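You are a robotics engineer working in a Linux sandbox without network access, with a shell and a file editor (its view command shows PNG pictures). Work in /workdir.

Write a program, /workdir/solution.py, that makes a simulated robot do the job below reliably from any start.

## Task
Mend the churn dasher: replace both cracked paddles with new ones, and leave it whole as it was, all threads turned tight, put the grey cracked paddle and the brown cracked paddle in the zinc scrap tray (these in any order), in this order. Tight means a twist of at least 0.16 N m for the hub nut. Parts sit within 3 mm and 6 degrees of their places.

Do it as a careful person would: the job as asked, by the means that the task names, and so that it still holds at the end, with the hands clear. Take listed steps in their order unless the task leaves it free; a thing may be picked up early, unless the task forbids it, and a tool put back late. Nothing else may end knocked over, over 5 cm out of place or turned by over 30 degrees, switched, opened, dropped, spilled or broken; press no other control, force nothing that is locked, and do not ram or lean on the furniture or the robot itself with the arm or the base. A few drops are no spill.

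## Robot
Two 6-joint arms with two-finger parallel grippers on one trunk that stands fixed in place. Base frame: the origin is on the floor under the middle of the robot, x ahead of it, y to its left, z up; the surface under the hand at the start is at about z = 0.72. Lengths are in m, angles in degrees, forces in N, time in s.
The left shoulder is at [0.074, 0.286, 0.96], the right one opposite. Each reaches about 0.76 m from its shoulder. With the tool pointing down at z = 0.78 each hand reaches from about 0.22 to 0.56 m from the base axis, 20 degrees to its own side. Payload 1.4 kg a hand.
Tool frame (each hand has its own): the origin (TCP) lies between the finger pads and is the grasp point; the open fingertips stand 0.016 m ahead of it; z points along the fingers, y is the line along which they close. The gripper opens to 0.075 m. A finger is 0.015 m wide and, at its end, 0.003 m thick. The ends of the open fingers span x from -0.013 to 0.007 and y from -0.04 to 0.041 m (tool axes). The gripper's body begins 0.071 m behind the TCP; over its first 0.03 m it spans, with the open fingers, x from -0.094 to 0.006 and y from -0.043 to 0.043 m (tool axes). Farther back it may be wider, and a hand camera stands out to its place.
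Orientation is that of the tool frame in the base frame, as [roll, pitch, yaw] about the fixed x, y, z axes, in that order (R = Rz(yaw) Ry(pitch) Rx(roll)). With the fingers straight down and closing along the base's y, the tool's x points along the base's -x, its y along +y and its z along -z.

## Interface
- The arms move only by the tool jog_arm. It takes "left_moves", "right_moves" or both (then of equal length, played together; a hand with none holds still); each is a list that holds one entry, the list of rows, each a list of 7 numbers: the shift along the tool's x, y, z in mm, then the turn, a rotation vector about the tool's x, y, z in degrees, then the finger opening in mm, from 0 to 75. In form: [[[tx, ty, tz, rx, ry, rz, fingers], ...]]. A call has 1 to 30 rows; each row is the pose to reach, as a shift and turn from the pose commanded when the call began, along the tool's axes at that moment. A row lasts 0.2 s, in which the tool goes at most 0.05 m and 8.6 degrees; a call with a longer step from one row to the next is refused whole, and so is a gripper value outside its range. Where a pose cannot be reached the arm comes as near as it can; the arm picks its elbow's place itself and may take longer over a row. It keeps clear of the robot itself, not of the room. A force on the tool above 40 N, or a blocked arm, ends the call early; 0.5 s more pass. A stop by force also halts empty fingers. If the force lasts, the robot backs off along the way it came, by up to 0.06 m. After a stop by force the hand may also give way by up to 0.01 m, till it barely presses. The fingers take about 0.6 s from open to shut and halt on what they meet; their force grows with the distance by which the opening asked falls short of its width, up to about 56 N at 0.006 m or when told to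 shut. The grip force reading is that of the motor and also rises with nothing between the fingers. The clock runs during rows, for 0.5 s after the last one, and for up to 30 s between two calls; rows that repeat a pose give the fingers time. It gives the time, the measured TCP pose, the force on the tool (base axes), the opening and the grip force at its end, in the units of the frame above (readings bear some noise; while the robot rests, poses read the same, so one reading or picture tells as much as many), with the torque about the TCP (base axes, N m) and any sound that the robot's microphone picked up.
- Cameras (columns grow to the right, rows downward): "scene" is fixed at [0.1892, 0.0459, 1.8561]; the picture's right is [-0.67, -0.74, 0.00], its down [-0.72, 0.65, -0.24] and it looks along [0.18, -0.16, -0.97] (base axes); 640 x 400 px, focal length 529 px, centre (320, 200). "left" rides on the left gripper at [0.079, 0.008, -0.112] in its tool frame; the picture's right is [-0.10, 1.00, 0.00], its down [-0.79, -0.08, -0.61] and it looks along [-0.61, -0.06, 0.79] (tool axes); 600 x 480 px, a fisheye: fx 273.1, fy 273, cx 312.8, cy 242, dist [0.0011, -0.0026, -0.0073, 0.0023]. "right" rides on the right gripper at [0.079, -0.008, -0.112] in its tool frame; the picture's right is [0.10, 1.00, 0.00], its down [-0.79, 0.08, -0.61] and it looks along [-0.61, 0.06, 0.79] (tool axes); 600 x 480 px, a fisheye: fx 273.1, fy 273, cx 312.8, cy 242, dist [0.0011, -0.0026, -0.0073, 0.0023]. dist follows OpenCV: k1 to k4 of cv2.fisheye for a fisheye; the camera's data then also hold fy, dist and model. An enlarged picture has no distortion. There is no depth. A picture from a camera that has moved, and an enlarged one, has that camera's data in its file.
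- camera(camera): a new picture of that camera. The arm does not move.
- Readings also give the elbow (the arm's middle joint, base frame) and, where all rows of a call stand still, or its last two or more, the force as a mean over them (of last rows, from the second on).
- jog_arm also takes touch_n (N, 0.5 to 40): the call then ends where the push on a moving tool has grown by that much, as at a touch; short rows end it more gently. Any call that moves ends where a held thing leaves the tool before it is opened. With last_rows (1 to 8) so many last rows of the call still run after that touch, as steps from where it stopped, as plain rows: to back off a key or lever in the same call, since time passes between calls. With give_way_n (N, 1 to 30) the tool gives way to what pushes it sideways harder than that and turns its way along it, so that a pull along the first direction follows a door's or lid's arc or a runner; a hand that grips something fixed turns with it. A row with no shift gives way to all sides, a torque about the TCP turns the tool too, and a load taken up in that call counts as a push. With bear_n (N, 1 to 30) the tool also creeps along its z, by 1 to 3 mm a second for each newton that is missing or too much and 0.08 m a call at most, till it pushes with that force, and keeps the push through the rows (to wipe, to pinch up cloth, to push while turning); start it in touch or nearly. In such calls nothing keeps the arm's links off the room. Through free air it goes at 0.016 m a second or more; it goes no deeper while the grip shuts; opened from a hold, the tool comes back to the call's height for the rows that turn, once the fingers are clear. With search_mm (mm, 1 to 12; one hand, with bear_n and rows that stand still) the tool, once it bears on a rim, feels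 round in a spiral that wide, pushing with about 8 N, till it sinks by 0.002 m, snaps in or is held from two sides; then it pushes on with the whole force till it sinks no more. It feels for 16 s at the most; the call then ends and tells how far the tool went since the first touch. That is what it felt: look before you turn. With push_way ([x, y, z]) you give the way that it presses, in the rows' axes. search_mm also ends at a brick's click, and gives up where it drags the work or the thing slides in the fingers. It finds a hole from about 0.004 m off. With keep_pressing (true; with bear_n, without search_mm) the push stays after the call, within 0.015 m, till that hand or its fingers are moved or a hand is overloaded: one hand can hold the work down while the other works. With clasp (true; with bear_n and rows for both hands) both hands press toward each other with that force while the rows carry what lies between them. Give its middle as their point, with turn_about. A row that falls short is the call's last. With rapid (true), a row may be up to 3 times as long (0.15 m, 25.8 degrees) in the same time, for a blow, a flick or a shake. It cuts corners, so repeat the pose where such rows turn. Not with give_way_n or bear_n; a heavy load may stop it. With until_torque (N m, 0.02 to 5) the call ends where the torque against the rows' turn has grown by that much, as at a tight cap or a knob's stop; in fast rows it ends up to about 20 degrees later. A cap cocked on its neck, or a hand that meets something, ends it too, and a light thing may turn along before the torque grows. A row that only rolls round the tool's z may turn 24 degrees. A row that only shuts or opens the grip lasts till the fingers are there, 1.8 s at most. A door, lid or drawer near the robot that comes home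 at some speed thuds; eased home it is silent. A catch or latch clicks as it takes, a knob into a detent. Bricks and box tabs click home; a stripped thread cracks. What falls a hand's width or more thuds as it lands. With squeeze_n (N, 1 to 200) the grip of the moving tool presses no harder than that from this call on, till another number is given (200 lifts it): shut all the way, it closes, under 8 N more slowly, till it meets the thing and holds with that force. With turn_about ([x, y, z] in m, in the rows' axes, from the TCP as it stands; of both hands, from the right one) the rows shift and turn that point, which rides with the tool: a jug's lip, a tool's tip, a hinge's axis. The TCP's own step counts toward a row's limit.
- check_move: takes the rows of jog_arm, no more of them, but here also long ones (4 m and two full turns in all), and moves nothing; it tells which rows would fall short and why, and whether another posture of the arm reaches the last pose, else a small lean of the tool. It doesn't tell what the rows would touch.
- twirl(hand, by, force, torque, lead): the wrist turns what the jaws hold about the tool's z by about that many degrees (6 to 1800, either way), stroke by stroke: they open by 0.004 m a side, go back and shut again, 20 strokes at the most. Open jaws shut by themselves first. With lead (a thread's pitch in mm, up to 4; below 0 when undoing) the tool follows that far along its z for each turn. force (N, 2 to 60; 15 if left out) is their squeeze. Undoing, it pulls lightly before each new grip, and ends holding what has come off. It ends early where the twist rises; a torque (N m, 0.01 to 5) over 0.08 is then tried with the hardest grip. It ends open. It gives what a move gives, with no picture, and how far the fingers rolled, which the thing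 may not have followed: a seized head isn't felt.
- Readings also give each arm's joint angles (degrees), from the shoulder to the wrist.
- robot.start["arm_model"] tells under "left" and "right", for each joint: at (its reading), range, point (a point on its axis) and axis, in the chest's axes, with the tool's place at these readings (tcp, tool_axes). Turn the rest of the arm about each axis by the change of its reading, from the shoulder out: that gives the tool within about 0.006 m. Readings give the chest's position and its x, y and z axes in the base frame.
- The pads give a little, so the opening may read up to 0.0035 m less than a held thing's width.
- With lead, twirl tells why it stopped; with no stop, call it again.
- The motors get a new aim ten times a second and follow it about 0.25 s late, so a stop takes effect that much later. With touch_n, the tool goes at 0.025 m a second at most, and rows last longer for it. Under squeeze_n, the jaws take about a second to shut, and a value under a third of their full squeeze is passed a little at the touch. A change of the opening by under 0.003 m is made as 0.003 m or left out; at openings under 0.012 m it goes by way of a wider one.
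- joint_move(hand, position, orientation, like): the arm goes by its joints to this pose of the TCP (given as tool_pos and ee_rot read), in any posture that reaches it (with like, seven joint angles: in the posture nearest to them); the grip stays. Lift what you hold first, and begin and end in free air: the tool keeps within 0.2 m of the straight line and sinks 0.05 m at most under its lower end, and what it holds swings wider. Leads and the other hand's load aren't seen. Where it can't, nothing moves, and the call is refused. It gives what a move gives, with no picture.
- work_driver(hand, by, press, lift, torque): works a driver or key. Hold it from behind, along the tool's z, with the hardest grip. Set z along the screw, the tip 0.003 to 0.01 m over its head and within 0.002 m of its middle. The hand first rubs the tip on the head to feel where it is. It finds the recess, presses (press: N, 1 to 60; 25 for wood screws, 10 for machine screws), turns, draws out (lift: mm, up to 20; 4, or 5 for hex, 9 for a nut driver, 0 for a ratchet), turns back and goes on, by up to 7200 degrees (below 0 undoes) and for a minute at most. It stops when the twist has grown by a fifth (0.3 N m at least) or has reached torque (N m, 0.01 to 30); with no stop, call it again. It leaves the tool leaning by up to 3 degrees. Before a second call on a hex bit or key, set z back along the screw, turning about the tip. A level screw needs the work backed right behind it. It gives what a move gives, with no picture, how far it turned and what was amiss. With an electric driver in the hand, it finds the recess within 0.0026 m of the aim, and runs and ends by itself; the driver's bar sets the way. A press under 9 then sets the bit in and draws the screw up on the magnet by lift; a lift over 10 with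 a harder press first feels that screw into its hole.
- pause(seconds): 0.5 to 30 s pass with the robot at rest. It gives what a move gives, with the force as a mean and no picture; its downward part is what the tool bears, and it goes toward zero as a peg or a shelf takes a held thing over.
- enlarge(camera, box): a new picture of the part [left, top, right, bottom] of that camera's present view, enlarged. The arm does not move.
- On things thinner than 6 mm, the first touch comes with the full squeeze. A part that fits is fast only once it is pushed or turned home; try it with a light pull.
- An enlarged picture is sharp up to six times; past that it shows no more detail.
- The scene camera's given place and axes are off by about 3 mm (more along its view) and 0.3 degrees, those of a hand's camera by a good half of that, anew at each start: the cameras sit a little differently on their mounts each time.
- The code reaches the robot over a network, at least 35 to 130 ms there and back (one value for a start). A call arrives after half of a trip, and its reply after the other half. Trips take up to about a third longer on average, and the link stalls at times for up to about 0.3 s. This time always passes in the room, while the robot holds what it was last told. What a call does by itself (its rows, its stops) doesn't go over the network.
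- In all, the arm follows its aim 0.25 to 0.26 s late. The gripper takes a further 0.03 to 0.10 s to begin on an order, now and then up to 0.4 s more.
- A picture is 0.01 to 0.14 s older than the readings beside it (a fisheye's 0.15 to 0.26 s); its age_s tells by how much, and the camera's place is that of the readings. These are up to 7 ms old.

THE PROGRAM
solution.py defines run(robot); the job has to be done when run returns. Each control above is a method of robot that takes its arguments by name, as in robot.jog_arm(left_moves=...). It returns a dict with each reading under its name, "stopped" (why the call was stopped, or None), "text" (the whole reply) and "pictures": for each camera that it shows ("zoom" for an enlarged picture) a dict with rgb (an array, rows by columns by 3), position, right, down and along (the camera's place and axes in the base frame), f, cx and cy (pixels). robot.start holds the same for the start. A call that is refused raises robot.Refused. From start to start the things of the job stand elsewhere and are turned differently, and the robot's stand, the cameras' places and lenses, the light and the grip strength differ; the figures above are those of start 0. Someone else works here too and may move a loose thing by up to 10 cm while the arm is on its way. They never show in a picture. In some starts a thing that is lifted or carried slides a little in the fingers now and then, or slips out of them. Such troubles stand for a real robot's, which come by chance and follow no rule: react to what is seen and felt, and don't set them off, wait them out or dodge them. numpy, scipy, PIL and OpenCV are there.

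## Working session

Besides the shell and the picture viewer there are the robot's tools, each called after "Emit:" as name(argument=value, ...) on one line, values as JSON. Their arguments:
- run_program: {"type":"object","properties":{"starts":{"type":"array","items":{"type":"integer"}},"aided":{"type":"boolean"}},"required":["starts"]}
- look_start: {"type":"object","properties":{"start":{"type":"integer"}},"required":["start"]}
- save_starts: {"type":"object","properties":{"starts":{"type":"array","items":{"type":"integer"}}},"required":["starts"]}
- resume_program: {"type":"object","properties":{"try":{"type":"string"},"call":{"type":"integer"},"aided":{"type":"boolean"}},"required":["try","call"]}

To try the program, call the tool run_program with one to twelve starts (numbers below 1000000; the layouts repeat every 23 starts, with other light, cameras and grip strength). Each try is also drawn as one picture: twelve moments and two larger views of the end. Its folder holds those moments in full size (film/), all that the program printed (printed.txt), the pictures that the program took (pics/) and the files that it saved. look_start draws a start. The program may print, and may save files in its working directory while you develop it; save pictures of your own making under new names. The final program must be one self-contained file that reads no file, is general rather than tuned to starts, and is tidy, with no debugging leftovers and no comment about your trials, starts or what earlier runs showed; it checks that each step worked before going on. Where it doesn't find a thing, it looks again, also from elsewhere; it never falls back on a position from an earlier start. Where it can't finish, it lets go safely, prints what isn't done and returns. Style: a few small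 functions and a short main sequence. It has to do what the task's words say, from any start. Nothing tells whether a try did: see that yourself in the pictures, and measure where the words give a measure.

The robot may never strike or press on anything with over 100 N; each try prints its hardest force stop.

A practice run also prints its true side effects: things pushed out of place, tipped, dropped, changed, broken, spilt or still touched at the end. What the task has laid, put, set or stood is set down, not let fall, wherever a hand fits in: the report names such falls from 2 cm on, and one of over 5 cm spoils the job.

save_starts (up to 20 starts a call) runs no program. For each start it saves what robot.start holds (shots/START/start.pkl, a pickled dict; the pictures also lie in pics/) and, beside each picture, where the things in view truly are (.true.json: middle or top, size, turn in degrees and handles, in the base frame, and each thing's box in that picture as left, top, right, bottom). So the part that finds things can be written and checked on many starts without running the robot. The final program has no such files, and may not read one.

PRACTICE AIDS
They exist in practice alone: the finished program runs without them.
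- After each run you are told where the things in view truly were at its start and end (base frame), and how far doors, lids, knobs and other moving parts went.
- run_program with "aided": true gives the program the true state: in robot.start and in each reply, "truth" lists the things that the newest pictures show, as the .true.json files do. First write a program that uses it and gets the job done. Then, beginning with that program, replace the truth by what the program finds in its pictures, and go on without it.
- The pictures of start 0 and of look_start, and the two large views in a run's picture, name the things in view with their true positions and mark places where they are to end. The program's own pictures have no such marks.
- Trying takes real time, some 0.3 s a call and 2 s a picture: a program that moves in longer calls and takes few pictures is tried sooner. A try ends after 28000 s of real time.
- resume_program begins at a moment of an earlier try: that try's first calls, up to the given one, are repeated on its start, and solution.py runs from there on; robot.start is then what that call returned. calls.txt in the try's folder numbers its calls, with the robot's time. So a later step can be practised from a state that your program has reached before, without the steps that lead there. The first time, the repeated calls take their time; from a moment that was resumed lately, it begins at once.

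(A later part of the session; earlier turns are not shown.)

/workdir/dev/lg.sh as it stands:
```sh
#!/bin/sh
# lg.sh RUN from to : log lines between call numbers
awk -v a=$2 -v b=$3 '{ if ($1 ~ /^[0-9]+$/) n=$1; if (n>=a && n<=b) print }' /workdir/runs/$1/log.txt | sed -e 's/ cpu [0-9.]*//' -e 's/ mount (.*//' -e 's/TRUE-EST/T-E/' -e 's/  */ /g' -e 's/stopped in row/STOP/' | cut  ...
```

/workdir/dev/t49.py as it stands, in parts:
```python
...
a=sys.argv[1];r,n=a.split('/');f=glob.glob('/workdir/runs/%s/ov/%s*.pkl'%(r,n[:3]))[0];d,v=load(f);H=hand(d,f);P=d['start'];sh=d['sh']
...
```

Emit:
run_program(starts=[51,206,209,210,211,212,213,214,215,216,217,218])

```text
start 51: the program ran to its end; ended at 618 s after 374 calls; force stops 0; side effects: none; picture: runs/022_start51/film.png
truly, at the start (base frame, m): paddle middle [0.518, 0.263, 0.777], turned 14.0 degrees; paddle middle [0.537, -0.262, 0.809], turned -45.0 degrees; paddle middle [0.537, -0.198, 0.809], turned 45.0 degrees; paddle middle [0.532, 0.205, 0.777], turned 14.0 degrees; hub nut middle [0.505, -0.23, 0.866], turned -90.0 degrees; cracked paddle middle [0.473, -0.262, 0.809], turned -135.0 degrees; cracked paddle middle [0.473, -0.198, 0.809], turned 135.0 degrees; scrap tray top [0.521, -0.026, 0.724], turned -14.0 degrees; dasher hub middle [0.505, -0.23, 0.795], turned -90.0 degrees; paddle rest middle [0.525, 0.234, 0.737], turned -76.0 degrees; zinc scrap tray middle [0.521, -0.026, 0.735], turned -14.0 degrees
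truly, at the end (base frame, m): paddle middle [0.474, -0.198, 0.809], turned 135.0 degrees; paddle middle [0.537, -0.262, 0.809], turned -45.0 degrees; paddle middle [0.537, -0.198, 0.809], turned 45.0 degrees; paddle middle [0.473, -0.262, 0.809], turned -135.0 degrees; hub nut middle [0.505, -0.23, 0.866], turned 166.0 degrees; cracked paddle middle [0.552, -0.025, 0.742], turned 122.0 degrees; cracked paddle middle [0.563, -0.036, 0.73], turned -108.0 degrees; scrap tray top [0.522, -0.026, 0.724], turned -14.0 degrees; dasher hub middle [0.505, -0.23, 0.795], turned -90.0 degrees
! 93 181 a part slipped out of the right hand
The dasher is mended and the cracked paddles lie in the tray.
calls 375 t 618.3

start 206: the program ran to its end; ended at 682 s after 409 calls; force stops 0; side effects: none; picture: runs/022_start206/film.png
truly, at the start (base frame, m): paddle middle [0.532, 0.409, 0.777], turned 19.0 degrees; paddle middle [0.537, -0.162, 0.809], turned -45.0 degrees; paddle middle [0.537, -0.098, 0.809], turned 45.0 degrees; paddle middle [0.552, 0.352, 0.777], turned 19.0 degrees; hub nut middle [0.505, -0.13, 0.866], turned -90.0 degrees; cracked paddle middle [0.473, -0.162, 0.809], turned -135.0 degrees; cracked paddle middle [0.473, -0.098, 0.809], turned 135.0 degrees; scrap tray top [0.47, 0.082, 0.724], turned 14.0 degrees; zinc scrap tray middle [0.47, 0.082, 0.735], turned 14.0 degrees; dasher hub middle [0.505, -0.13, 0.795], turned -90.0 degrees; paddle rest middle [0.542, 0.38, 0.737], turned -71.0 degrees
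truly, at the end (base frame, m): paddle middle [0.474, -0.098, 0.809], turned 135.0 degrees; paddle middle [0.537, -0.162, 0.809], turned -45.0 degrees; paddle middle [0.537, -0.098, 0.809], turned 45.0 degrees; paddle middle [0.473, -0.162, 0.809], turned -135.0 degrees; hub nut middle [0.505, -0.13, 0.865], turned -176.0 degrees; cracked paddle middle [0.436, 0.066, 0.73], turned -166.0 degrees; cracked paddle middle [0.508, 0.099, 0.73], turned -165.0 degrees; scrap tray top [0.47, 0.082, 0.724], turned 14.0 degrees; paddle rest middle [0.542, 0.381, 0.737], turned -71.0 degrees
! 358 617 the fingers missed the brown paddle
The dasher is mended and the cracked paddles lie in the tray.
calls 410 t 682.4

start 209: the program ran to its end; ended at 648 s after 369 calls; force stops 0; side effects: none; picture: runs/022_start209/film.png
truly, at the start (base frame, m): paddle middle [0.487, 0.169, 0.777], turned 13.0 degrees; paddle middle [0.537, -0.362, 0.809], turned -45.0 degrees; paddle middle [0.537, -0.298, 0.809], turned 45.0 degrees; paddle middle [0.5, 0.111, 0.777], turned 13.0 degrees; hub nut middle [0.505, -0.33, 0.866], turned -90.0 degrees; cracked paddle middle [0.473, -0.362, 0.809], turned -135.0 degrees; cracked paddle middle [0.473, -0.298, 0.809], turned 135.0 degrees; scrap tray top [0.486, -0.121, 0.724], turned -113.0 degrees; dasher hub middle [0.505, -0.33, 0.795], turned -90.0 degrees; zinc scrap tray middle [0.486, -0.121, 0.735], turned -113.0 degrees; paddle rest middle [0.493, 0.14, 0.737], turned -77.0 degrees
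truly, at the end (base frame, m): paddle middle [0.473, -0.298, 0.809], turned 135.0 degrees; paddle middle [0.537, -0.362, 0.809], turned -45.0 degrees; paddle middle [0.537, -0.298, 0.809], turned 45.0 degrees; paddle middle [0.473, -0.362, 0.809], turned -135.0 degrees; hub nut middle [0.505, -0.33, 0.865], turned -94.0 degrees; cracked paddle middle [0.482, -0.162, 0.73], turned -113.0 degrees; cracked paddle middle [0.508, -0.082, 0.73], turned -110.0 degrees; scrap tray top [0.499, -0.126, 0.724], turned -110.0 degrees; dasher hub middle [0.505, -0.33, 0.795], turned -90.0 degrees; green t-shirt middle [0.461, 0.775, 0.722], its own corners (two of the hem, then the upper outer ends) [[0.23, 0.942, 0.722], [0.23, 0.609, 0.722], [0.576, 0.523, 0.723], [0.576, 1.027, 0.723]], the middle of its top edge [0.664, 0.775, 0.722], 100% lying open
The dasher is mended and the cracked paddles lie in the tray.
calls 370 t 647.9

start 210: the program ran to its end; ended at 602 s after 353 calls; force stops 0; side effects: none; picture: runs/022_start210/film.png
truly, at the start (base frame, m): paddle middle [0.539, 0.236, 0.777], turned -23.0 degrees; paddle middle [0.487, -0.262, 0.809], turned -45.0 degrees; paddle middle [0.487, -0.198, 0.809], turned 45.0 degrees; paddle middle [0.516, 0.18, 0.777], turned -23.0 degrees; hub nut middle [0.455, -0.23, 0.866], turned -90.0 degrees; cracked paddle middle [0.423, -0.262, 0.809], turned -135.0 degrees; cracked paddle middle [0.423, -0.198, 0.809], turned 135.0 degrees; scrap tray top [0.315, -0.016, 0.724], turned -143.0 degrees; dasher hub middle [0.455, -0.23, 0.795], turned -90.0 degrees; zinc scrap tray middle [0.315, -0.016, 0.735], turned -143.0 degrees; paddle rest middle [0.527, 0.208, 0.737], turned -113.0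 degrees
truly, at the end (base frame, m): paddle middle [0.423, -0.197, 0.809], turned 135.0 degrees; paddle middle [0.487, -0.262, 0.809], turned -45.0 degrees; paddle middle [0.487, -0.198, 0.809], turned 45.0 degrees; paddle middle [0.423, -0.261, 0.809], turned -135.0 degrees; hub nut middle [0.455, -0.23, 0.866], turned 72.0 degrees; cracked paddle middle [0.267, -0.037, 0.73], turned 36.0 degrees; cracked paddle middle [0.345, 0.0, 0.73], turned 37.0 degrees; scrap tray top [0.315, -0.016, 0.724], turned -143.0 degrees; dasher hub middle [0.455, -0.23, 0.795], turned -90.0 degrees
The dasher is mended and the cracked paddles lie in the tray.
calls 354 t 601.8

start 211: the program ran to its end; ended at 724 s after 456 calls; force stops 0; side effects: none; picture: runs/022_start211/film.png
truly, at the start (base frame, m): paddle middle [0.513, 0.265, 0.777], turned 3.0 degrees; paddle middle [0.487, -0.312, 0.809], turned -45.0 degrees; paddle middle [0.487, -0.248, 0.809], turned 45.0 degrees; paddle middle [0.516, 0.205, 0.777], turned 3.0 degrees; hub nut middle [0.455, -0.28, 0.866], turned -90.0 degrees; cracked paddle middle [0.423, -0.312, 0.809], turned -135.0 degrees; cracked paddle middle [0.423, -0.248, 0.809], turned 135.0 degrees; scrap tray top [0.464, -0.053, 0.724], turned -135.0 degrees; paddle rest middle [0.514, 0.235, 0.737], turned -87.0 degrees; dasher hub middle [0.455, -0.28, 0.795], turned -90.0 degrees
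truly, at the end (base frame, m): paddle middle [0.424, -0.248, 0.809], turned 135.0 degrees; paddle middle [0.487, -0.312, 0.809], turned -45.0 degrees; paddle middle [0.487, -0.248, 0.809], turned 45.0 degrees; paddle middle [0.423, -0.311, 0.809], turned -135.0 degrees; hub nut middle [0.455, -0.28, 0.866], turned -112.0 degrees; cracked paddle middle [0.427, -0.077, 0.73], turned -135.0 degrees; cracked paddle middle [0.497, -0.036, 0.73], turned -135.0 degrees; scrap tray top [0.463, -0.053, 0.724], turned -135.0 degrees; dasher hub middle [0.455, -0.28, 0.795], turned -90.0 degrees; green t-shirt middle [0.411, 0.825, 0.722], its own corners (two of the hem, then the upper outer ends) [[0.18, 0.992, 0.722], [0.18, 0.659, 0.722], [0.526, 0.573, 0.723], [0.526, 1.077, 0.723]], the middle of its top edge [0.614, 0.825, 0.722], 100% lying open
! 190 309 the new paddle does not go in
! 229 364 the new paddle does not go in
The dasher is mended and the cracked paddles lie in the tray.
calls 457 t 724.3

start 212: the program ran to its end; ended at 593 s after 355 calls; force stops 0; side effects: none; picture: runs/022_start212/film.png
truly, at the start (base frame, m): paddle middle [0.518, 0.263, 0.777], turned 14.0 degrees; paddle middle [0.537, -0.262, 0.809], turned -45.0 degrees; paddle middle [0.537, -0.198, 0.809], turned 45.0 degrees; paddle middle [0.532, 0.205, 0.777], turned 14.0 degrees; hub nut middle [0.505, -0.23, 0.866], turned -90.0 degrees; cracked paddle middle [0.473, -0.262, 0.809], turned -135.0 degrees; cracked paddle middle [0.473, -0.198, 0.809], turned 135.0 degrees; scrap tray top [0.521, -0.026, 0.724], turned -14.0 degrees; paddle rest middle [0.525, 0.234, 0.737], turned -76.0 degrees
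truly, at the end (base frame, m): paddle middle [0.474, -0.198, 0.809], turned 135.0 degrees; paddle middle [0.537, -0.262, 0.809], turned -45.0 degrees; paddle middle [0.537, -0.198, 0.809], turned 45.0 degrees; paddle middle [0.474, -0.262, 0.809], turned -135.0 degrees; hub nut middle [0.505, -0.23, 0.866], turned 133.0 degrees; cracked paddle middle [0.546, -0.035, 0.742], turned -118.0 degrees; cracked paddle middle [0.56, -0.043, 0.73], turned -103.0 degrees; scrap tray top [0.521, -0.026, 0.724], turned -14.0 degrees; dasher hub middle [0.505, -0.23, 0.795], turned -90.0 degrees
The dasher is mended and the cracked paddles lie in the tray.
calls 356 t 592.9

start 213: the program ran to its end; ended at 599 s after 372 calls; force stops 0; side effects: none; picture: runs/022_start213/film.png
truly, at the start (base frame, m): paddle middle [0.575, 0.231, 0.777], turned 8.0 degrees; paddle middle [0.537, -0.312, 0.809], turned -45.0 degrees; paddle middle [0.537, -0.248, 0.809], turned 45.0 degrees; paddle middle [0.583, 0.172, 0.777], turned 8.0 degrees; hub nut middle [0.505, -0.28, 0.866], turned -90.0 degrees; cracked paddle middle [0.473, -0.312, 0.809], turned -135.0 degrees; cracked paddle middle [0.473, -0.248, 0.809], turned 135.0 degrees; scrap tray top [0.45, -0.067, 0.724], turned -108.0 degrees; paddle rest middle [0.578, 0.201, 0.737], turned -82.0 degrees; dasher hub middle [0.505, -0.28, 0.795], turned -90.0 degrees
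truly, at the end (base frame, m): paddle middle [0.473, -0.248, 0.809], turned 135.0 degrees; paddle middle [0.537, -0.312, 0.809], turned -45.0 degrees; paddle middle [0.537, -0.248, 0.809], turned 45.0 degrees; paddle middle [0.473, -0.312, 0.809], turned -135.0 degrees; hub nut middle [0.505, -0.28, 0.865], turned 140.0 degrees; cracked paddle middle [0.452, -0.098, 0.73], turned -108.0 degrees; cracked paddle middle [0.48, -0.025, 0.73], turned -107.0 degrees; scrap tray top [0.454, -0.067, 0.724], turned -107.0 degrees; dasher hub middle [0.505, -0.28, 0.795], turned -90.0 degrees
The dasher is mended and the cracked paddles lie in the tray.
calls 373 t 599.4

start 214: the program ran to its end; ended at 643 s after 392 calls; force stops 0; side effects: none; picture: runs/022_start214/film.png
truly, at the start (base frame, m): paddle middle [0.375, 0.293, 0.777], turned 18.0 degrees; paddle middle [0.537, -0.262, 0.809], turned -45.0 degrees; paddle middle [0.537, -0.198, 0.809], turned 45.0 degrees; paddle middle [0.393, 0.236, 0.777], turned 18.0 degrees; hub nut middle [0.505, -0.23, 0.866], turned -90.0 degrees; cracked paddle middle [0.473, -0.262, 0.809], turned -135.0 degrees; cracked paddle middle [0.473, -0.198, 0.809], turned 135.0 degrees; scrap tray top [0.572, 0.014, 0.724], turned -42.0 degrees; paddle rest middle [0.384, 0.264, 0.737], turned -72.0 degrees; zinc scrap tray middle [0.572, 0.014, 0.735], turned -42.0 degrees
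truly, at the end (base frame, m): paddle middle [0.473, -0.197, 0.809], turned 135.0 degrees; paddle middle [0.537, -0.262, 0.809], turned -45.0 degrees; paddle middle [0.538, -0.199, 0.809], turned 44.0 degrees; paddle middle [0.473, -0.261, 0.809], turned -135.0 degrees; hub nut middle [0.505, -0.23, 0.866], turned 180.0 degrees; cracked paddle middle [0.554, 0.044, 0.73], turned -57.0 degrees; cracked paddle middle [0.622, 0.004, 0.73], turned 138.0 degrees; scrap tray top [0.572, 0.014, 0.724], turned -42.0 degrees; paddle rest middle [0.384, 0.264, 0.737], turned -72.0 degrees; dasher hub middle [0.505, -0.23, 0.795], turned -90.0 degrees
The dasher is mended and the cracked paddles lie in the tray.
calls 393 t 643.2

start 215: the program ran to its end; ended at 632 s after 375 calls; force stops 0; side effects: none; picture: runs/022_start215/film.png
truly, at the start (base frame, m): paddle middle [0.391, 0.247, 0.777], turned -35.0 degrees; paddle middle [0.537, -0.262, 0.809], turned -45.0 degrees; paddle middle [0.537, -0.198, 0.809], turned 45.0 degrees; paddle middle [0.356, 0.198, 0.777], turned -35.0 degrees; hub nut middle [0.505, -0.23, 0.866], turned -90.0 degrees; cracked paddle middle [0.473, -0.262, 0.809], turned -135.0 degrees; cracked paddle middle [0.473, -0.198, 0.809], turned 135.0 degrees; scrap tray top [0.587, -0.055, 0.724], turned 179.0 degrees; paddle rest middle [0.373, 0.222, 0.737], turned -125.0 degrees; zinc scrap tray middle [0.587, -0.055, 0.735], turned 179.0 degrees; dasher hub middle [0.505, -0.23, 0.795], turned -90.0 degrees
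truly, at the end (base frame, m): paddle middle [0.473, -0.198, 0.809], turned 135.0 degrees; paddle middle [0.537, -0.262, 0.809], turned -45.0 degrees; paddle middle [0.537, -0.198, 0.809], turned 45.0 degrees; paddle middle [0.473, -0.261, 0.809], turned -135.0 degrees; hub nut middle [0.505, -0.23, 0.866], turned -171.0 degrees; cracked paddle middle [0.552, -0.055, 0.73], turned -1.0 degrees; cracked paddle middle [0.636, -0.069, 0.73], turned -94.0 degrees; scrap tray top [0.588, -0.058, 0.724], turned 179.0 degrees; paddle rest middle [0.373, 0.222, 0.737], turned -125.0 degrees; dasher hub middle [0.505, -0.23, 0.795], turned -90.0 degrees
The dasher is mended and the cracked paddles lie in the tray.
calls 376 t 632.0

start 216: the program ran to its end; ended at 641 s after 403 calls; force stops 0; side effects: none; picture: runs/022_start216/film.png
truly, at the start (base frame, m): paddle middle [0.458, 0.363, 0.777], turned -25.0 degrees; paddle middle [0.487, -0.212, 0.809], turned -45.0 degrees; paddle middle [0.487, -0.148, 0.809], turned 45.0 degrees; paddle middle [0.433, 0.309, 0.777], turned -25.0 degrees; hub nut middle [0.455, -0.18, 0.866], turned -90.0 degrees; cracked paddle middle [0.423, -0.212, 0.809], turned -135.0 degrees; cracked paddle middle [0.423, -0.148, 0.809], turned 135.0 degrees; scrap tray top [0.372, 0.04, 0.724], turned 122.0 degrees; zinc scrap tray middle [0.372, 0.04, 0.735], turned 122.0 degrees; paddle rest middle [0.445, 0.336, 0.737], turned -115.0 degrees; dasher hub middle [0.455, -0.18, 0.795], turned -90.0 degrees
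truly, at the end (base frame, m): paddle middle [0.423, -0.148, 0.809], turned 135.0 degrees; paddle middle [0.486, -0.212, 0.809], turned -45.0 degrees; paddle middle [0.487, -0.148, 0.809], turned 45.0 degrees; paddle middle [0.423, -0.212, 0.809], turned -135.0 degrees; hub nut middle [0.455, -0.18, 0.865], turned 88.0 degrees; cracked paddle middle [0.388, 0.007, 0.73], turned -57.0 degrees; cracked paddle middle [0.358, 0.078, 0.73], turned -57.0 degrees; scrap tray top [0.375, 0.037, 0.724], turned 123.0 degrees; paddle rest middle [0.445, 0.335, 0.737], turned -115.0 degrees; dasher hub middle [0.455, -0.18, 0.795], turned -90.0 degrees
The dasher is mended and the cracked paddles lie in the tray.
calls 404 t 640.6

start 217: the program ran to its end; ended at 593 s after 351 calls; force stops 0; side effects: none; picture: runs/022_start217/film.png
truly, at the start (base frame, m): paddle middle [0.376, 0.319, 0.777], turned -2.0 degrees; paddle middle [0.487, -0.212, 0.809], turned -45.0 degrees; paddle middle [0.487, -0.148, 0.809], turned 45.0 degrees; paddle middle [0.374, 0.259, 0.777], turned -2.0 degrees; hub nut middle [0.455, -0.18, 0.866], turned -90.0 degrees; cracked paddle middle [0.423, -0.212, 0.809], turned -135.0 degrees; cracked paddle middle [0.423, -0.148, 0.809], turned 135.0 degrees; scrap tray top [0.408, 0.064, 0.724], turned 79.0 degrees; zinc scrap tray middle [0.408, 0.064, 0.735], turned 79.0 degrees; paddle rest middle [0.375, 0.289, 0.737], turned -92.0 degrees; dasher hub middle [0.455, -0.18, 0.795], turned -90.0 degrees
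truly, at the end (base frame, m): paddle middle [0.424, -0.148, 0.809], turned 135.0 degrees; paddle middle [0.487, -0.212, 0.809], turned -45.0 degrees; paddle middle [0.487, -0.148, 0.809], turned 45.0 degrees; paddle middle [0.423, -0.212, 0.809], turned -135.0 degrees; hub nut middle [0.455, -0.18, 0.866], turned -144.0 degrees; cracked paddle middle [0.435, 0.106, 0.73], turned 78.0 degrees; cracked paddle middle [0.413, 0.021, 0.73], turned 80.0 degrees; scrap tray top [0.41, 0.067, 0.724], turned 79.0 degrees; paddle rest middle [0.375, 0.289, 0.737], turned -92.0 degrees; dasher hub middle [0.455, -0.18, 0.795], turned -90.0 degrees
The dasher is mended and the cracked paddles lie in the tray.
calls 352 t 592.7

start 218: the program ran to its end; ended at 693 s after 408 calls; force stops 0; side effects: none; picture: runs/022_start218/film.png
truly, at the start (base frame, m): paddle middle [0.52, 0.263, 0.777], turned 31.0 degrees; paddle middle [0.587, -0.312, 0.809], turned -45.0 degrees; paddle middle [0.587, -0.248, 0.809], turned 45.0 degrees; paddle middle [0.552, 0.212, 0.777], turned 31.0 degrees; hub nut middle [0.555, -0.28, 0.866], turned -90.0 degrees; cracked paddle middle [0.523, -0.312, 0.809], turned -135.0 degrees; cracked paddle middle [0.523, -0.248, 0.809], turned 135.0 degrees; scrap tray top [0.463, -0.068, 0.724], turned 152.0 degrees; dasher hub middle [0.555, -0.28, 0.795], turned -90.0 degrees; zinc scrap tray middle [0.463, -0.068, 0.735], turned 152.0 degrees; paddle rest middle [0.536, 0.237, 0.737], turned -59.0 degrees
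truly, at the end (base frame, m): paddle middle [0.524, -0.248, 0.809], turned 135.0 degrees; paddle middle [0.587, -0.312, 0.809], turned -45.0 degrees; paddle middle [0.587, -0.248, 0.809], turned 45.0 degrees; paddle middle [0.523, -0.312, 0.809], turned -135.0 degrees; hub nut middle [0.555, -0.28, 0.866], turned 92.0 degrees; cracked paddle middle [0.497, -0.093, 0.73], turned 152.0 degrees; cracked paddle middle [0.428, -0.046, 0.73], turned -28.0 degrees; scrap tray top [0.463, -0.068, 0.724], turned 152.0 degrees; dasher hub middle [0.555, -0.28, 0.795], turned -90.0 degrees
! 22 43 the dasher is not where it was
! 30 59 the dasher is not where it was
The dasher is mended and the cracked paddles lie in the tray.
calls 409 t 693.5
```

```bash
cd /workdir/dev; mkdir -p old/v8; cp p[1-5]_*.py old/v8/; export OMP_NUM_THREADS=1; (timeout 570 sh -c 'python3 rp.py 022_start211; python3 rp.py 022_start209;python3 rp.py 022_start51' > /dev/null 2>&1 &  timeout 570 sh -c 'python3 rp.py 022_start218; python3 rp.py 022_start206;python3 rp.py 022_start213' >/dev/null 2>&1; wait); sh lg.sh 022_start211 145 262 190 | grep -v 'back_off\|descend'
```

```text
147 249.7 l withdraw<travel<pick<fit_new 14 [243.3 500.6 981.5|179.6 0.4 -150.1] err (3.3 0.6 1.5|0.5 -0.1 -0.1) q [83.] F [ 0. -0. -2.] Mz -0.04 op 36.2 
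148 255.6 r travel<pick<fit_new 26 [349.3 133.0 858.5|-178.9 29.8 -59.1] err (2.1 3.3 4.1|0.5 -0.7 0.0) q [35.] F [-4. -6. -0.] Mz -0.01 op 36.0 
 LOOK new paddle #150 [0.54 0.5 0.3 ] n297 d(-1.0 2.7 -1.1|0.1 -0.2 0.0) 
157 264.6 r fingers<pick<fit_new 1 [340.2 140.4 798.9|-179.8 29.5 -59.5] err (-1.0 -0.5 2.9|-0.2 0.0 0.1) q [42.] F [-3. -4. 0.] Mz 0.05 op 8.1 
158 266.4 r pick<fit_new 6 [338.9 139.6 844.1|179.3 29.2 -59.9] err (-1.3 -0.8 -4.7|-0.7 0.5 0.0) q [34.] F [-1. -0. -2.] Mz 0.00 op 8.1 
 INSPECT new paddle #160 [0.64 0.63 0.58] n204 d(0.7 0.4 -0.2|0.2 -0.4 -0.1) 
161 273.2 r travel<mate<fit_new 23 [418.6 -315.3 950.5|179.1 29.1 -135.6] err (-2.1 -0.5 -2.6|-0.1 1.0 -0.2) q [85.] F [-1. 0. 2.] Mz 0.06 op 8.0 
 LOOK dasher #163 [0.62 0.61 0.37] n446 d(-0.1 2.1 -0.3|0.7 0.2 -0.2) off [ 0.2 1.3 -0.4 -4.9 0.3 -5.2]
 INSPECT new paddle #164 [0.52 0.45 0.44] n207 d(-0.8 -0.3 -3.2|-5.1 4.9 0.4) 
165 277.3 r move<enter<mate<fit_new 6 [420.3 -318.5 942.4|179.0 37.1 -135.8] err (1.3 -0.7 2.0|-0.1 0.1 0.1) q [92.] F [ 3. -1. 1.] Mz -0.04 op 8.0 
166 278.0 r move<enter<mate<fit_new 1 [419.1 -318.3 939.9|178.9 37.3 -135.8] err (0.1 -0.5 -0.5|0.1 0.0 0.2) q [93.] F [ 3. -1. -0.] Mz -0.02 op 8.0 
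167 279.2 r enter<mate<fit_new 3 [419.7 -317.6 933.5|178.6 37.5 -136.5] err (0.6 0.2 6.2|0.4 0.0 -0.4) q [94.] F [-1. -3. 7.] Mz 0.04 op 8.0 
168 280.2 r move<enter<mate<fit_new 2 [418.4 -316.7 939.2|178.6 37.4 -136.4] err (0.3 1.6 -1.1|0.3 0.1 -0.2) q [94.] F [-0. -1. -2.] Mz -0.02 op 8.0 
169 280.9 r move<enter<mate<fit_new 1 [420.0 -317.9 942.5|179.3 37.5 -135.7] err (1.9 0.4 2.1|0.0 -0.3 0.0) q [93.] F [ 0. 2. -2.] Mz -0.02 op 8.0 
170 282.3 r enter<mate<fit_new 4 [418.2 -318.9 925.7|179.4 37.1 -135.7] err (0.1 -0.6 -1.7|-0.3 -0.2 -0.1) q [96.] F [0. 0. 1.] Mz -0.04 op 8.0 
171 283.3 r enter<mate<fit_new 2 [418.2 -318.6 914.8|179.0 37.2 -135.6] err (-0.0 0.5 -0.6|-0.0 0.0 0.3) q [97.] F [-0. -1. 1.] Mz -0.05 op 8.0 
172 284.9 r press_home<mate<fit_new 9 [417.9 -319.1 910.9|179.0 38.1 -135.7] err (-0.3 -0.5 70.8|0.7 -0.7 -0.0) q [99.] F [-0. 1. -0.] Mz 0.02 op 8.0 STOP 4 (right hand): the force on the to
173 287.0 r press_home<mate<fit_new 9 [418.3 -319.7 910.1|178.7 38.8 -135.9] err (0.4 -0.6 77.2|0.6 -0.3 -0.1) q [99.] F [-0. 1. -0.] Mz 0.01 op 8.0 STOP 4 (right hand): the force on the too
174 289.3 r press_home<mate<fit_new 10 [418.3 -318.6 909.6|179.2 40.7 -136.0] err (-0.0 1.1 84.7|1.1 -1.7 -0.4) q [101.] F [-0. 1. -0.] Mz 0.03 op 8.0 STOP 5 (right hand): the force on the t
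175 291.1 r mate<fit_new 6 [417.9 -319.2 963.0|179.2 39.6 -135.9] err (-0.4 -0.6 -1.8|-0.8 0.8 0.1) q [91.] F [-0. 1. -3.] Mz 0.04 op 8.0 
176 293.9 r withdraw<travel<set_down<set_aside 10 [242.7 -499.1 978.3|-179.1 -0.3 149.9] err (2.7 0.9 -1.7|-0.6 0.8 -0.1) q [79.] F [ 1. -1. 1.] Mz -0.01 op 8.0 
179 299.1 r travel<set_down<set_aside<mate<fit 15 [267.1 -147.5 847.5|178.8 36.7 -90.6] err (-2.8 0.4 -4.1|-0.3 0.3 0.2) q [126.] F [ 0. -1. 2.] Mz -0.01 op 8.0 
 INSPECT new paddle #181 [0.6 0.49 0.48] n213 d(-0.1 -0.9 -7.8|2.6 0.6 0.0) 
182 302.1 r move<set_down<set_aside<mate<fit_n 3 [268.7 -146.6 821.1|179.5 34.2 -90.5] err (-0.8 -1.6 -0.5|-0.2 0.4 0.0) q [128.] F [-1. -1. 1.] Mz -0.03 op 8.0 
183 303.4 r set_down<set_aside<mate<fit_new 4 [268.8 -144.9 809.4|179.2 34.4 -91.2] err (-0.8 0.1 6.7|-0.0 0.7 -0.6) q [129.] F [-1. -4. 12.] Mz 0.08 op 8.0 
184 304.2 r release<set_down<set_aside<mate<fi 1 [268.6 -144.8 809.4|179.3 34.4 -91.2] err (-0.2 0.1 0.0|-0.0 -0.1 -0.0) q [129.] F [ 1. -2. 4.] Mz 0.02 op 8.0 
185 305.2 r fingers<release<set_down<set_aside 1 [267.7 -145.4 807.9|178.9 34.3 -91.5] err (-1.0 -0.5 -1.5|-0.1 0.3 -0.0) q [129.] F [-0. -1. 1.] Mz 0.00 op 36.0 
 LOOK new paddle #189 [0.54 0.32] n296 d(-0.7 -1.4 0.1|-0.3 0.1 -0.5) 
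!!! the new paddle does not go in
190 312.8 r withdraw<travel<pick<fit_new 13 [240.0 -503.3 981.7|-180.0 0.7 149.7] err (-0.0 -3.3 1.7|-0.4 -0.6 -0.3) q [79.] F [-1. 1. -1.] Mz -0.01 op 36.0 
193 317.8 r travel<pick<fit_new 14 [269.1 -149.9 856.8|-179.6 20.2 -90.4] err (1.0 1.9 1.9|0.4 -0.5 -0.0) q [118.] F [ 3. 1. -0.] Mz 0.00 op 36.0 
 LOOK new paddle #195 [0.53 0.52 0.36] n298 d(0.3 -1.2 0.4|-0.4 -0.1 -0.1) 
199 323.6 r fingers<pick<fit_new 1 [267.4 -146.0 795.7|179.8 19.1 -90.8] err (-1.0 0.0 -0.9|-0.2 0.1 -0.1) q [124.] F [-0. 2. 2.] Mz -0.03 op 8.0 
200 325.3 r pick<fit_new 6 [271.6 -146.2 847.8|-179.3 19.8 -90.9] err (4.2 -0.2 2.1|0.7 -0.8 -0.4) q [119.] F [ 1. 0. -2.] Mz 0.01 op 8.0 
 INSPECT new paddle #202 [0.58 0.57 0.42] n187 d(0.7 2.3 -1.0|0.2 -0.4 0.1) 
203 330.7 r travel<mate<fit_new 14 [419.5 -322.8 950.9|179.7 19.4 -136.1] err (-0.7 -6.4 0.9|-0.6 0.1 -0.8) q [77.] F [-2. 1. -1.] Mz 0.00 op 8.1 
 LOOK dasher #205 [0.62 0.44] n433 d(-0.1 -1.1 0.4|-0.1 0.1 0.2) off [ 0.2 1.2 -0.4 -4.8 0.3 -5.4]
 INSPECT new paddle #206 [0.53 0.51 0.5 ] n195 d(-3.6 -3.2 -1.2|-5.4 5.5 0.1) 
207 335.1 r move<enter<mate<fit_new 6 [421.5 -315.5 937.2|179.4 27.7 -134.7] err (0.5 1.2 1.0|0.1 -0.3 0.6) q [85.] F [ 2. -1. 0.] Mz -0.02 op 8.1 
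208 335.9 r move<enter<mate<fit_new 1 [421.1 -317.8 936.3|179.4 27.5 -135.3] err (0.1 -1.1 0.0|-0.0 -0.1 -0.0) q [85.] F [-2. 0. 1.] Mz 0.09 op 8.1 
209 337.0 r enter<mate<fit_new 3 [420.2 -317.1 920.4|178.6 27.0 -135.9] err (-0.8 -0.4 -2.8|0.1 0.7 -0.2) q [88.] F [ 1. -1. 2.] Mz 0.03 op 8.1 
210 338.0 r enter<mate<fit_new 2 [419.6 -316.5 911.2|179.1 27.1 -135.5] err (-0.2 0.6 -0.0|-0.1 0.3 -0.1) q [90.] F [ 2. -0. 1.] Mz -0.07 op 8.1 
211 340.1 r press_home<mate<fit_new 9 [419.9 -317.3 903.3|179.3 27.1 -135.2] err (0.3 -0.8 67.3|-0.1 -0.1 0.2) q [91.] F [ 2. 1. -2.] Mz 0.02 op 8.1 STOP 4 (right hand): the force on the too
212 342.1 r press_home<mate<fit_new 9 [419.7 -316.4 902.0|179.7 27.4 -134.9] err (-0.2 1.0 73.0|-0.0 -0.4 0.2) q [92.] F [ 0. 2. -1.] Mz -0.01 op 8.1 STOP 4 (right hand): the force on the to
213 344.5 r press_home<mate<fit_new 9 [419.1 -315.7 900.9|-179.5 28.2 -134.8] err (-0.6 0.7 80.0|0.1 -1.1 -0.3) q [93.] F [-0. 1. -1.] Mz -0.03 op 8.1 STOP 5 (right hand): the force on the t
214 346.5 r mate<fit_new 7 [420.0 -316.1 959.1|-179.7 27.5 -134.8] err (0.9 -0.4 -2.1|-0.4 0.6 0.0) q [82.] F [ 2. -0. -1.] Mz -0.03 op 8.1 
215 349.2 r withdraw<travel<set_down<set_aside 10 [241.2 -502.0 978.8|-179.0 0.3 150.1] err (1.2 -2.0 -1.2|-1.0 0.2 0.1) q [79.] F [ 3. -1. 2.] Mz 0.01 op 8.1 
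218 354.3 r travel<set_down<set_aside<mate<fit 14 [269.8 -143.5 845.0|179.0 27.5 -60.4] err (-2.9 1.4 -2.0|0.0 0.4 0.2) q [112.] F [-0. 0. -0.] Mz 0.00 op 8.1 
 INSPECT new paddle #220 [0.59 0.58 0.57] n193 d(0.5 -0.7 -0.7|2.8 1.9 -0.0) 
221 357.6 r move<set_down<set_aside<mate<fit_n 4 [271.2 -143.4 808.5|179.5 23.8 -60.5] err (0.0 -0.8 -1.3|-0.2 0.1 -0.1) q [116.] F [ 1. -0. -0.] Mz 0.03 op 8.1 
222 358.8 r set_down<set_aside<mate<fit_new 3 [271.5 -143.5 797.0|179.3 23.7 -60.9] err (0.3 -0.9 6.2|-0.4 0.2 -0.4) q [117.] F [ 1. -1. 10.] Mz 0.07 op 8.1 
223 359.5 r release<set_down<set_aside<mate<fi 1 [271.6 -143.6 797.0|179.3 23.7 -60.7] err (0.2 -0.1 -0.0|-0.0 -0.0 0.2) q [117.] F [ 1. -0. 4.] Mz 0.05 op 8.1 
224 360.5 r fingers<release<set_down<set_aside 1 [270.7 -143.3 795.8|179.0 23.8 -61.0] err (-0.8 0.2 -1.2|-0.1 0.3 0.0) q [117.] F [-1. 0. 0.] Mz 0.01 op 36.1 
 LOOK new paddle #228 [0.58 0.38 0.25] n298 d(-0.9 0.2 -0.5|-0.3 0.1 -0.2) 
!!! the new paddle does not go in
229 368.1 r withdraw<travel<pick<fit_new 14 [242.4 -500.3 976.8|-179.7 0.2 149.9] err (2.4 -0.3 -3.2|-0.4 -0.1 -0.1) q [79.] F [-1. 2. -0.] Mz 0.02 op 36.1 
232 373.1 r travel<pick<fit_new 14 [278.2 -152.9 850.7|179.8 30.0 -60.4] err (1.9 -0.2 -2.1|0.2 0.0 -0.1) q [111.] F [-2. -0. 0.] Mz -0.01 op 36.1 
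 LOOK new paddle #234 [0.62 0.61 0.59] n297 d(-0.3 -0.4 -0.1|0.1 0.0 -0.1) 
239 379.9 r fingers<pick<fit_new 1 [269.5 -144.5 794.2|179.1 29.7 -61.0] err (-1.5 0.0 -1.2|-0.4 0.4 -0.2) q [117.] F [-0. 0. 0.] Mz 0.00 op 8.0 
240 381.7 r pick<fit_new 6 [272.6 -143.9 844.9|179.7 29.7 -60.9] err (3.1 0.6 0.7|0.2 -0.5 -0.2) q [112.] F [-0. 0. -2.] Mz -0.03 op 8.0 
 INSPECT new paddle #242 [0.63 0.61 0.49] n199 d(0.4 0.3 0.2|-0.0 -0.6 -0.0) 
243 386.7 r travel<mate<fit_new 13 [420.4 -315.6 951.0|179.1 29.8 -135.5] err (-2.1 -0.4 2.2|-0.2 0.4 -0.3) q [85.] F [-1. 0. 1.] Mz 0.01 op 8.0 
 LOOK dasher #245 [0.61 0.57 0.55] n444 d(-0.2 1.3 -0.5|0.2 -0.1 -0.1) off [ 0.2 1.2 -0.4 -4.9 0.2 -5.4]
 INSPECT new paddle #246 [0.56 0.49 0.47] n199 d(-0.0 0.1 -0.1|-0.1 0.2 -0.0) 
247 390.7 r move<enter<mate<fit_new 4 [421.3 -314.6 932.5|178.8 30.1 -135.6] err (-0.7 -0.2 -0.9|0.0 0.6 -0.2) q [88.] F [ 0. -0. 2.] Mz 0.02 op 8.0 
248 391.9 r enter<mate<fit_new 3 [421.9 -315.2 919.7|179.0 30.6 -135.5] err (-0.1 -0.8 -0.8|0.2 0.1 -0.2) q [91.] F [0. 0. 1.] Mz -0.02 op 8.0 
249 393.0 r enter<mate<fit_new 2 [422.4 -314.2 907.0|179.4 30.8 -134.8] err (0.6 1.0 -1.4|0.1 -0.3 0.3) q [93.] F [-2. 1. -1.] Mz -0.03 op 8.0 
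250 396.6 r press_home<mate<fit_new 9 [422.9 -313.7 837.9|179.3 30.6 -134.6] err (0.5 0.4 4.8|-0.1 0.2 0.2) q [101.] F [-1. 0. 6.] Mz 0.01 op 8.0 
251 397.4 r release<mate<fit_new 1 [422.9 -313.5 838.0|179.3 30.6 -134.6] err (-0.0 0.2 0.1|0.0 0.0 0.0) q [101.] F [-1. -1. 4.] Mz 0.00 op 8.0 
252 398.4 r fingers<release<mate<fit_new 1 [422.9 -313.5 837.9|179.3 30.6 -134.6] err (-0.0 0.2 0.0|0.0 0.0 0.0) q [101.] F [-1. -1. 1.] Mz 0.05 op 36.0 
 LOOK dasher #256 [0.58 0.57 0.54] n726 d(0.7 -0.4 -0.6|0.1 -0.2 -0.2) off [ 0.2 1.2 -0.5 -5. 0.2 -5.4]
 GAUGE new paddle #257 [0.74 0.38 0.35] n249 d(-0.5 -0.3 0.7|0.1 -0.3 0.2) => 0.7 
===== fit_new 1 at call 257
258 406.1 r withdraw<travel<pick<fit_new 9 [239.5 -501.3 984.6|-179.8 1.1 150.0] err (-0.5 -1.3 4.6|-0.7 -0.9 0.0) q [79.] F [ 2. -2. -0.] Mz 0.04 op 36.0 
259 409.4 l travel<pick<fit_new 13 [513.5 262.9 867.5|179.9 20.2 -177.2] err (1.5 -1.5 1.6|0.1 -0.2 -0.1) q [74.] F [-4. 2. -1.] Mz -0.05 op 36.2 
 LOOK paddle rest #261 [0.57 0.54 0.53] n477 d(-0.8 0.6 0.4|-0.0 -0.0 -0.1) off [ 0. 1.4 0.2 2. 0.4 -0. ]
 LOOK new paddle #262 [0.59 0.54 0.48] n221 d(0.3 0.2 -0.1|0.2 -0.3 0.4) 
```

```bash
cd /workdir/dev; sh lg.sh 022_start218 0 48 230;  sh lg.sh 022_start206 345 370 200
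```

```text
===== check_new at call 2
 FIND dasher #3 [0.57 0.55 0.54] n520 d(1.8 -4.4 0.3|-0.3 -0.6 -5.2) #4 [0.63 0.38 0.34] n519 d(-0.5 0.3 1.7|-0.2 -0.0 0.1) [562.2 -282.2 720.0|0.0 0.0 -0.1]
 FIND scrap tray #5 [0.72 0.59 0.4 ] n111 d(1.9 -1.6 -1.0|0.7 0.3 1.6) #6 [0.64 0.55 0.46] n110 d(0.1 -2.1 0.4|0.3 0.4 -0.1) [469.0 -69.3 720.0|0.0 0.0 -28.6]
 FIND paddle rest #7 [0.63 0.62 0.57] n336 d(-1.1 1.5 -0.0|-0.1 -0.4 1.9) #8 [0.69 0.57 0.48] n329 d(0.0 -0.1 0.9|-0.1 0.3 -0.6) [543.4 236.5 720.0|0.0 0.0 31.4]
9 23.7 l travel<overlook<study<check_new 15 [542.4 233.9 870.7|-179.1 14.8 173.1] err (-1.1 -2.6 -0.8|-0.8 0.3 0.4) q [47.] F [-7. 1. -1.] Mz -0.06 op 75.0 
 LOOK paddle rest #11 [0.67 0.66 0.43] n792 d(-18.9 -1.3 -0.6|-2.1 3.2 4.4) off [-0.3 1. 0. -2.7 -2. 1.4]
12 28.2 l travel<overlook<study<check_new 5 [534.1 238.7 871.5|179.6 15.1 123.0] err (0.8 -0.7 -0.0|0.2 -0.4 -0.3) q [43.] F [-6. -0. -1.] Mz 0.02 op 75.0 
 LOOK paddle rest #14 [0.64 0.63 0.32] n668 d(-0.3 3.1 0.9|0.3 0.8 -0.1) off [-0.3 1.1 -0.1 -3. -1.3 3.6]
15 32.9 l travel<overlook<study<check_new 9 [536.2 241.7 871.5|179.6 15.2 -136.6] err (0.3 3.4 -0.0|0.5 0.1 0.2) q [40.] F [ 2. -0. 0.] Mz -0.05 op 75.0 
 LOOK paddle rest #17 [0.65 0.63 0.55] n765 d(-0.3 -1.5 -0.3|0.2 0.1 -0.1) off [-0.3 1.1 -0.1 -3.1 -1.3 3.1]
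===== pick_out_cracked at call 17
18 38.5 l withdraw<travel<overlook<study<pic 15 [239.4 498.9 980.3|179.9 0.2 -150.2] err (-0.6 -1.1 0.3|0.2 -0.1 -0.2) q [79.] F [3. 2. 2.] Mz 0.01 op 75.0 
19 42.0 r travel<overlook<study<pick_out_cra 14 [561.9 -279.7 928.7|179.1 25.0 -178.3] err (-0.3 2.5 0.4|0.9 0.0 0.1) q [50.] F [-8. -0. -3.] Mz 0.03 op 75.0 
!!! the dasher is not where it was
 LOOK dasher #21 [0.23 0.21 0.19] n807 d(-32.2 3.9 2.8|-0.4 3.7 -0.7) raised off [0. 0. 0. 0. 0. 0.]
22 48.1 r withdraw<outlooks<find 14 [238.6 -500.8 979.4|-179.3 -0.3 149.9] err (-1.4 -0.8 -0.6|-0.4 0.6 -0.1) q [82.] F [ 2. -1. 2.] Mz -0.08 op 75.0 
 FIND dasher #25 [0.56 0.54 0.52] n522 d(-0.7 1.2 -0.0|-0.3 -0.6 -4.9) #26 [0.63 0.38 0.35] n520 d(-0.6 0.4 2.1|-0.2 0.0 -0.1) [562.2 -282.0 720.0|0.0 0.0 -0.0]
27 58.0 r travel<overlook<study<pick_out_cra 14 [561.2 -280.2 926.3|-180.0 24.9 -164.2] err (-1.1 1.8 -2.0|-0.0 0.1 0.2) q [50.] F [-6. -2. -1.] Mz 0.00 op 75.0 
!!! the dasher is not where it was
 LOOK dasher #29 [0.34 0.29 0.26] n833 d(-24.2 4.7 -5.8|-0.3 3.4 -5.3) raised off [0. 0. 0. 0. 0. 0.]
30 63.8 r withdraw<outlooks<find 14 [238.1 -499.9 981.9|-179.5 -0.5 150.2] err (-1.9 0.1 1.9|-0.2 0.6 0.2) q [81.] F [ 3. -3. 1.] Mz 0.01 op 75.0 
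 FIND dasher #33 [0.56 0.54 0.52] n526 d(1.9 -4.2 0.4|-0.2 -0.7 -4.9) #34 [0.63 0.39 0.35] n521 d(-0.7 0.1 1.8|-0.2 0.1 -0.1) [562.2 -282.1 720.0|0.0 0.0 -0.0]
35 74.5 r travel<overlook<study<pick_out_cra 14 [561.1 -282.9 928.2|-179.8 24.9 162.3] err (-1.1 -0.9 -0.1|-0.1 0.2 0.1) q [48.] F [-6. -0. -1.] Mz 0.05 op 75.0 
 LOOK dasher #37 [0.65 0.56 0.4 ] n806 d(-20.3 3.6 -4.8|-0.9 3.2 -3.4) off [-0. 0.9 -0. -2.6 0. 1.6]
38 78.5 r travel<overlook<study<pick_out_cra 5 [554.4 -275.5 930.2|179.6 35.5 113.0] err (0.9 -0.7 1.9|-0.3 -0.5 0.3) q [30.] F [4. 1. 1.] Mz 0.06 op 75.0 
 LOOK dasher #40 [0.64 0.63 0.61] n841 d(15.2 -8.0 2.9|-1.8 -2.2 1.0) off [-0.2 1. -0.7 -3. -2.7 -3.3]
41 83.2 r travel<overlook<study<pick_out_cra 9 [554.9 -279.8 924.7|179.7 24.4 -147.6] err (-0.1 -1.6 -3.6|-0.1 0.7 -0.3) q [40.] F [-1. 0. 0.] Mz -0.04 op 75.0 
 LOOK dasher #43 [0.66 0.28 0.23] n853 d(-1.3 1.4 0.3|0.7 -0.1 0.0) off [-0.2 0.9 -0.5 -3.2 -2.5 -3.4]
===== take_off_nut at call 43
44 87.0 r travel<reach_nut<unscrew<take_off_ 3 [544.1 -277.4 938.4|-180.0 23.9 -177.3] err (0.6 2.0 -1.6|-0.3 0.1 -0.0) q [46.] F [5. 0. 1.] Mz 0.03 op 60.0 
 LOOK dasher #46 [0.64 0.29 0.26] n823 d(-1.0 -0.6 -0.4|-0.2 -0.0 0.0) off [-0.2 1.1 -0.6 -3.3 -2.5 -3.4]
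 GAUGE hub nut #47 [0.48 0.21 0.15] n109 d(0.6 0.0 -0.9|-0.2 0.9 -0.1) => -0.9 
48 90.4 r move<descend<reach_nut<unscrew<tak 3 [550.7 -278.8 917.0|179.9 24.4 -177.5] err (-0.3 0.1 0.5|0.1 -0.3 -0.2) q [49.] F [1. 0. 1.] Mz -0.03 op 60.0 
345 598.8 r back_off<tighten<screw_on_nut 3 [507.2 -127.9 905.6|179.8 11.6 -177.7] err (0.2 -0.1 -4.5|0.0 -0.1 0.0) q [39.] F [-7. -2. -2.] Mz -0.02 op 60.5 
346 599.9 r back_off<tighten<screw_on_nut 3 [505.6 -128.8 940.6|179.6 12.1 -177.8] err (2.6 -0.7 0.9|0.2 -0.6 -0.0) q [31.] F [-3. -0. -0.] Mz 0.01 op 60.5 
===== scrap 1 at call 346
347 605.1 r withdraw<travel<pick<scrap 17 [239.2 -498.5 981.6|179.8 0.0 150.3] err (-0.8 1.5 1.6|0.2 -0.1 0.3) q [84.] F [ 3. -2. 2.] Mz -0.07 op 60.5 
348 608.5 l travel<pick<scrap 12 [397.9 291.7 843.3|179.6 -61.6 59.6] err (-2.9 -1.4 -0.5|-0.1 -0.1 -0.4) q [119.] F [0. 0. 2.] Mz 0.09 op 75.0 
 LOOK brown paddle #350 [0.69 0.61] n263 d(-1.3 -0.9 -0.1|1.2 -0.1 0.4) 
351 611.1 l move<descend<pick<scrap 3 [405.4 307.5 828.4|-177.9 -62.6 58.4] err (-3.1 0.7 -1.6|0.1 0.5 0.2) q [119.] F [-1. -0. 2.] Mz 0.03 op 75.0 
352 611.9 l move<descend<pick<scrap 1 [409.3 307.4 830.7|-179.3 -62.9 59.4] err (0.9 0.6 0.7|0.1 -0.2 -0.1) q [119.] F [-0. -1. -3.] Mz 0.02 op 75.0 
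353 613.0 l move<descend<pick<scrap 3 [413.8 305.3 823.5|179.7 -65.4 60.4] err (5.4 -1.6 11.6|2.0 -1.8 0.0) q [118.] F [-2. 0. 6.] Mz -0.04 op 75.0 
354 614.0 l move<descend<pick<scrap 2 [412.7 306.5 822.7|-178.7 -65.7 58.7] err (4.3 -0.4 10.7|2.6 -1.4 -0.3) q [118.] F [ 1. -3. 3.] Mz 0.01 op 75.0 
355 614.7 l fingers<pick<scrap 1 [411.8 306.3 822.4|-178.2 -65.8 58.1] err (3.4 -0.6 10.5|2.8 -1.3 -0.4) q [118.] F [ 0. -1. 4.] Mz 0.02 op 75.0 
356 615.9 l back_off<pick<scrap 3 [412.5 306.6 854.9|-179.5 -66.1 59.7] err (0.7 0.3 2.5|-0.1 -0.6 0.4) q [119.] F [ 1. -1. -1.] Mz -0.03 op 75.0 
357 617.0 l back_off<pick<scrap 3 [405.9 288.8 872.7|-179.9 -65.8 59.6] err (3.2 -1.7 2.0|-0.4 -0.6 -0.1) q [116.] F [ 1. 1. -3.] Mz -0.02 op 75.0 
!!! the fingers missed the brown paddle
359 621.7 l withdraw<travel<pick<scrap 11 [239.3 499.8 984.5|179.7 0.6 -149.9] err (-0.7 -0.2 4.5|0.6 -0.3 0.1) q [85.] F [-2. -1. -2.] Mz -0.01 op 75.0 
361 625.5 l travel<pick<scrap 12 [399.3 289.8 842.1|-179.6 -62.5 59.7] err (-0.3 -1.7 -1.0|-0.3 -0.1 -0.0) q [117.] F [ 0. -2. 1.] Mz 0.01 op 75.0 
 LOOK brown paddle #363 [0.68 0.56] n264 d(-0.4 0.7 0.3|0.1 -0.1 0.1) 
364 628.2 l move<descend<pick<scrap 3 [408.7 308.4 831.7|-179.0 -62.8 59.6] err (0.7 1.0 1.4|-0.1 0.0 0.2) q [119.] F [-1. -2. 2.] Mz 0.00 op 75.0 
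365 629.3 l move<descend<pick<scrap 3 [411.7 306.9 814.2|179.8 -63.1 60.6] err (3.7 -0.5 1.9|-0.1 -0.6 0.1) q [118.] F [-1. 1. 1.] Mz -0.02 op 75.0 
366 630.1 l move<descend<pick<scrap 1 [406.7 307.1 811.9|-179.0 -63.1 59.5] err (-1.4 -0.3 -0.3|0.2 -0.1 0.1) q [119.] F [1. 1. 1.] Mz -0.02 op 75.0 
367 631.0 l move<descend<pick<scrap 2 [410.6 307.0 795.3|-179.1 -63.2 59.2] err (2.6 -0.4 1.0|0.3 -0.2 -0.2) q [118.] F [-1. 0. 2.] Mz 0.03 op 75.0 
368 631.8 l move<descend<pick<scrap 1 [406.8 308.0 793.7|-178.6 -62.9 59.1] err (-1.2 0.5 -0.5|0.1 0.2 0.1) q [118.] F [-0. 0. -1.] Mz -0.01 op 75.0 
369 633.2 l fingers<pick<scrap 1 [404.8 308.5 793.6|-178.8 -63.1 59.3] err (-3.2 1.0 -0.6|0.2 -0.0 0.2) q [118.] F [1. 1. 1.] Mz 0.00 op 64.4 
370 635.0 l pick<scrap 6 [404.3 309.3 844.2|-178.1 -63.1 58.7] err (-0.5 0.9 0.6|0.2 0.2 -0.0) q [120.] F [ 1. -2. -3.] Mz -0.02 op 64.4 
 INSPECT brown paddle #372 [0.69 0.41 0.36] n255 d(0.5 -0.7 -0.4|0.1 -0.5 -0.1) 
```

```bash
cd /workdir/dev; cat t49.py; cat t33.py; python3 - <<'E'
import cv2,numpy as np,glob
fs=[glob.glob('/workdir/runs/%s/ov/%03d*.jpg'%a)[0] for a in [('022_start211',164),('022_start211',206),('022_start211',246),('022_start211',160),('022_start218',21),('022_start218',29)]]
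ims=[cv2.resize(cv2.imread(f),(660,660)) for f in fs]
cv2.imwrite('/workdir/v/a.png',np.vstack([np.hstack(ims[i:i+3]) for i in range(0,len(ims),3)]))
E
```

```text
src=open('t46.py').read().split("if __name__")[0];exec(src)
a=sys.argv[1];r,n=a.split('/');f=glob.glob('/workdir/runs/%s/ov/%s*.pkl'%(r,n[:3]))[0];d,v=load(f);H=hand(d,f);P=d['start'];sh=d['sh']
place=inv(H)@P
prior=seen_from(inv(place),spread((0.006,0.0015,0.006),(1,10,1)))
seeds=(shift(z=np.arange(-0.018,0.007,0.003))[:,None]@H@turn('y',np.arange(-21,22,3))@place).reshape(-1,4,4)
F=[v.fit(sh,s,P,prior) for s in [P]+v.search(sh,seeds,0.01,10)]
for ft in F: print('%.2f s%.1f'%(ft.score,ft.surprise),wd(P,ft.pose))
tile([draw(v,[(sh,P)],1.5),draw(v,[(sh,F[0].pose)],1.5),draw(v,[(sh,best(F).pose)],1.5)],'../v/a.png')
exec(open('ld2.py').read())
ims=[]
for a in sys.argv[1:]:
    r,n=a.split('/');f=glob.glob('/workdir/runs/%s/ov/%s*.pkl'%(r if '_' in r else '013_start'+r,n))[0];d,v=load(f);im=draw(v,[(d['sh'],d['fit'])]);cv2.putText(im,a,(5,30),0,1,(0,255,255),2);ims.append(im)
tile(ims,'../v/a.png')
```

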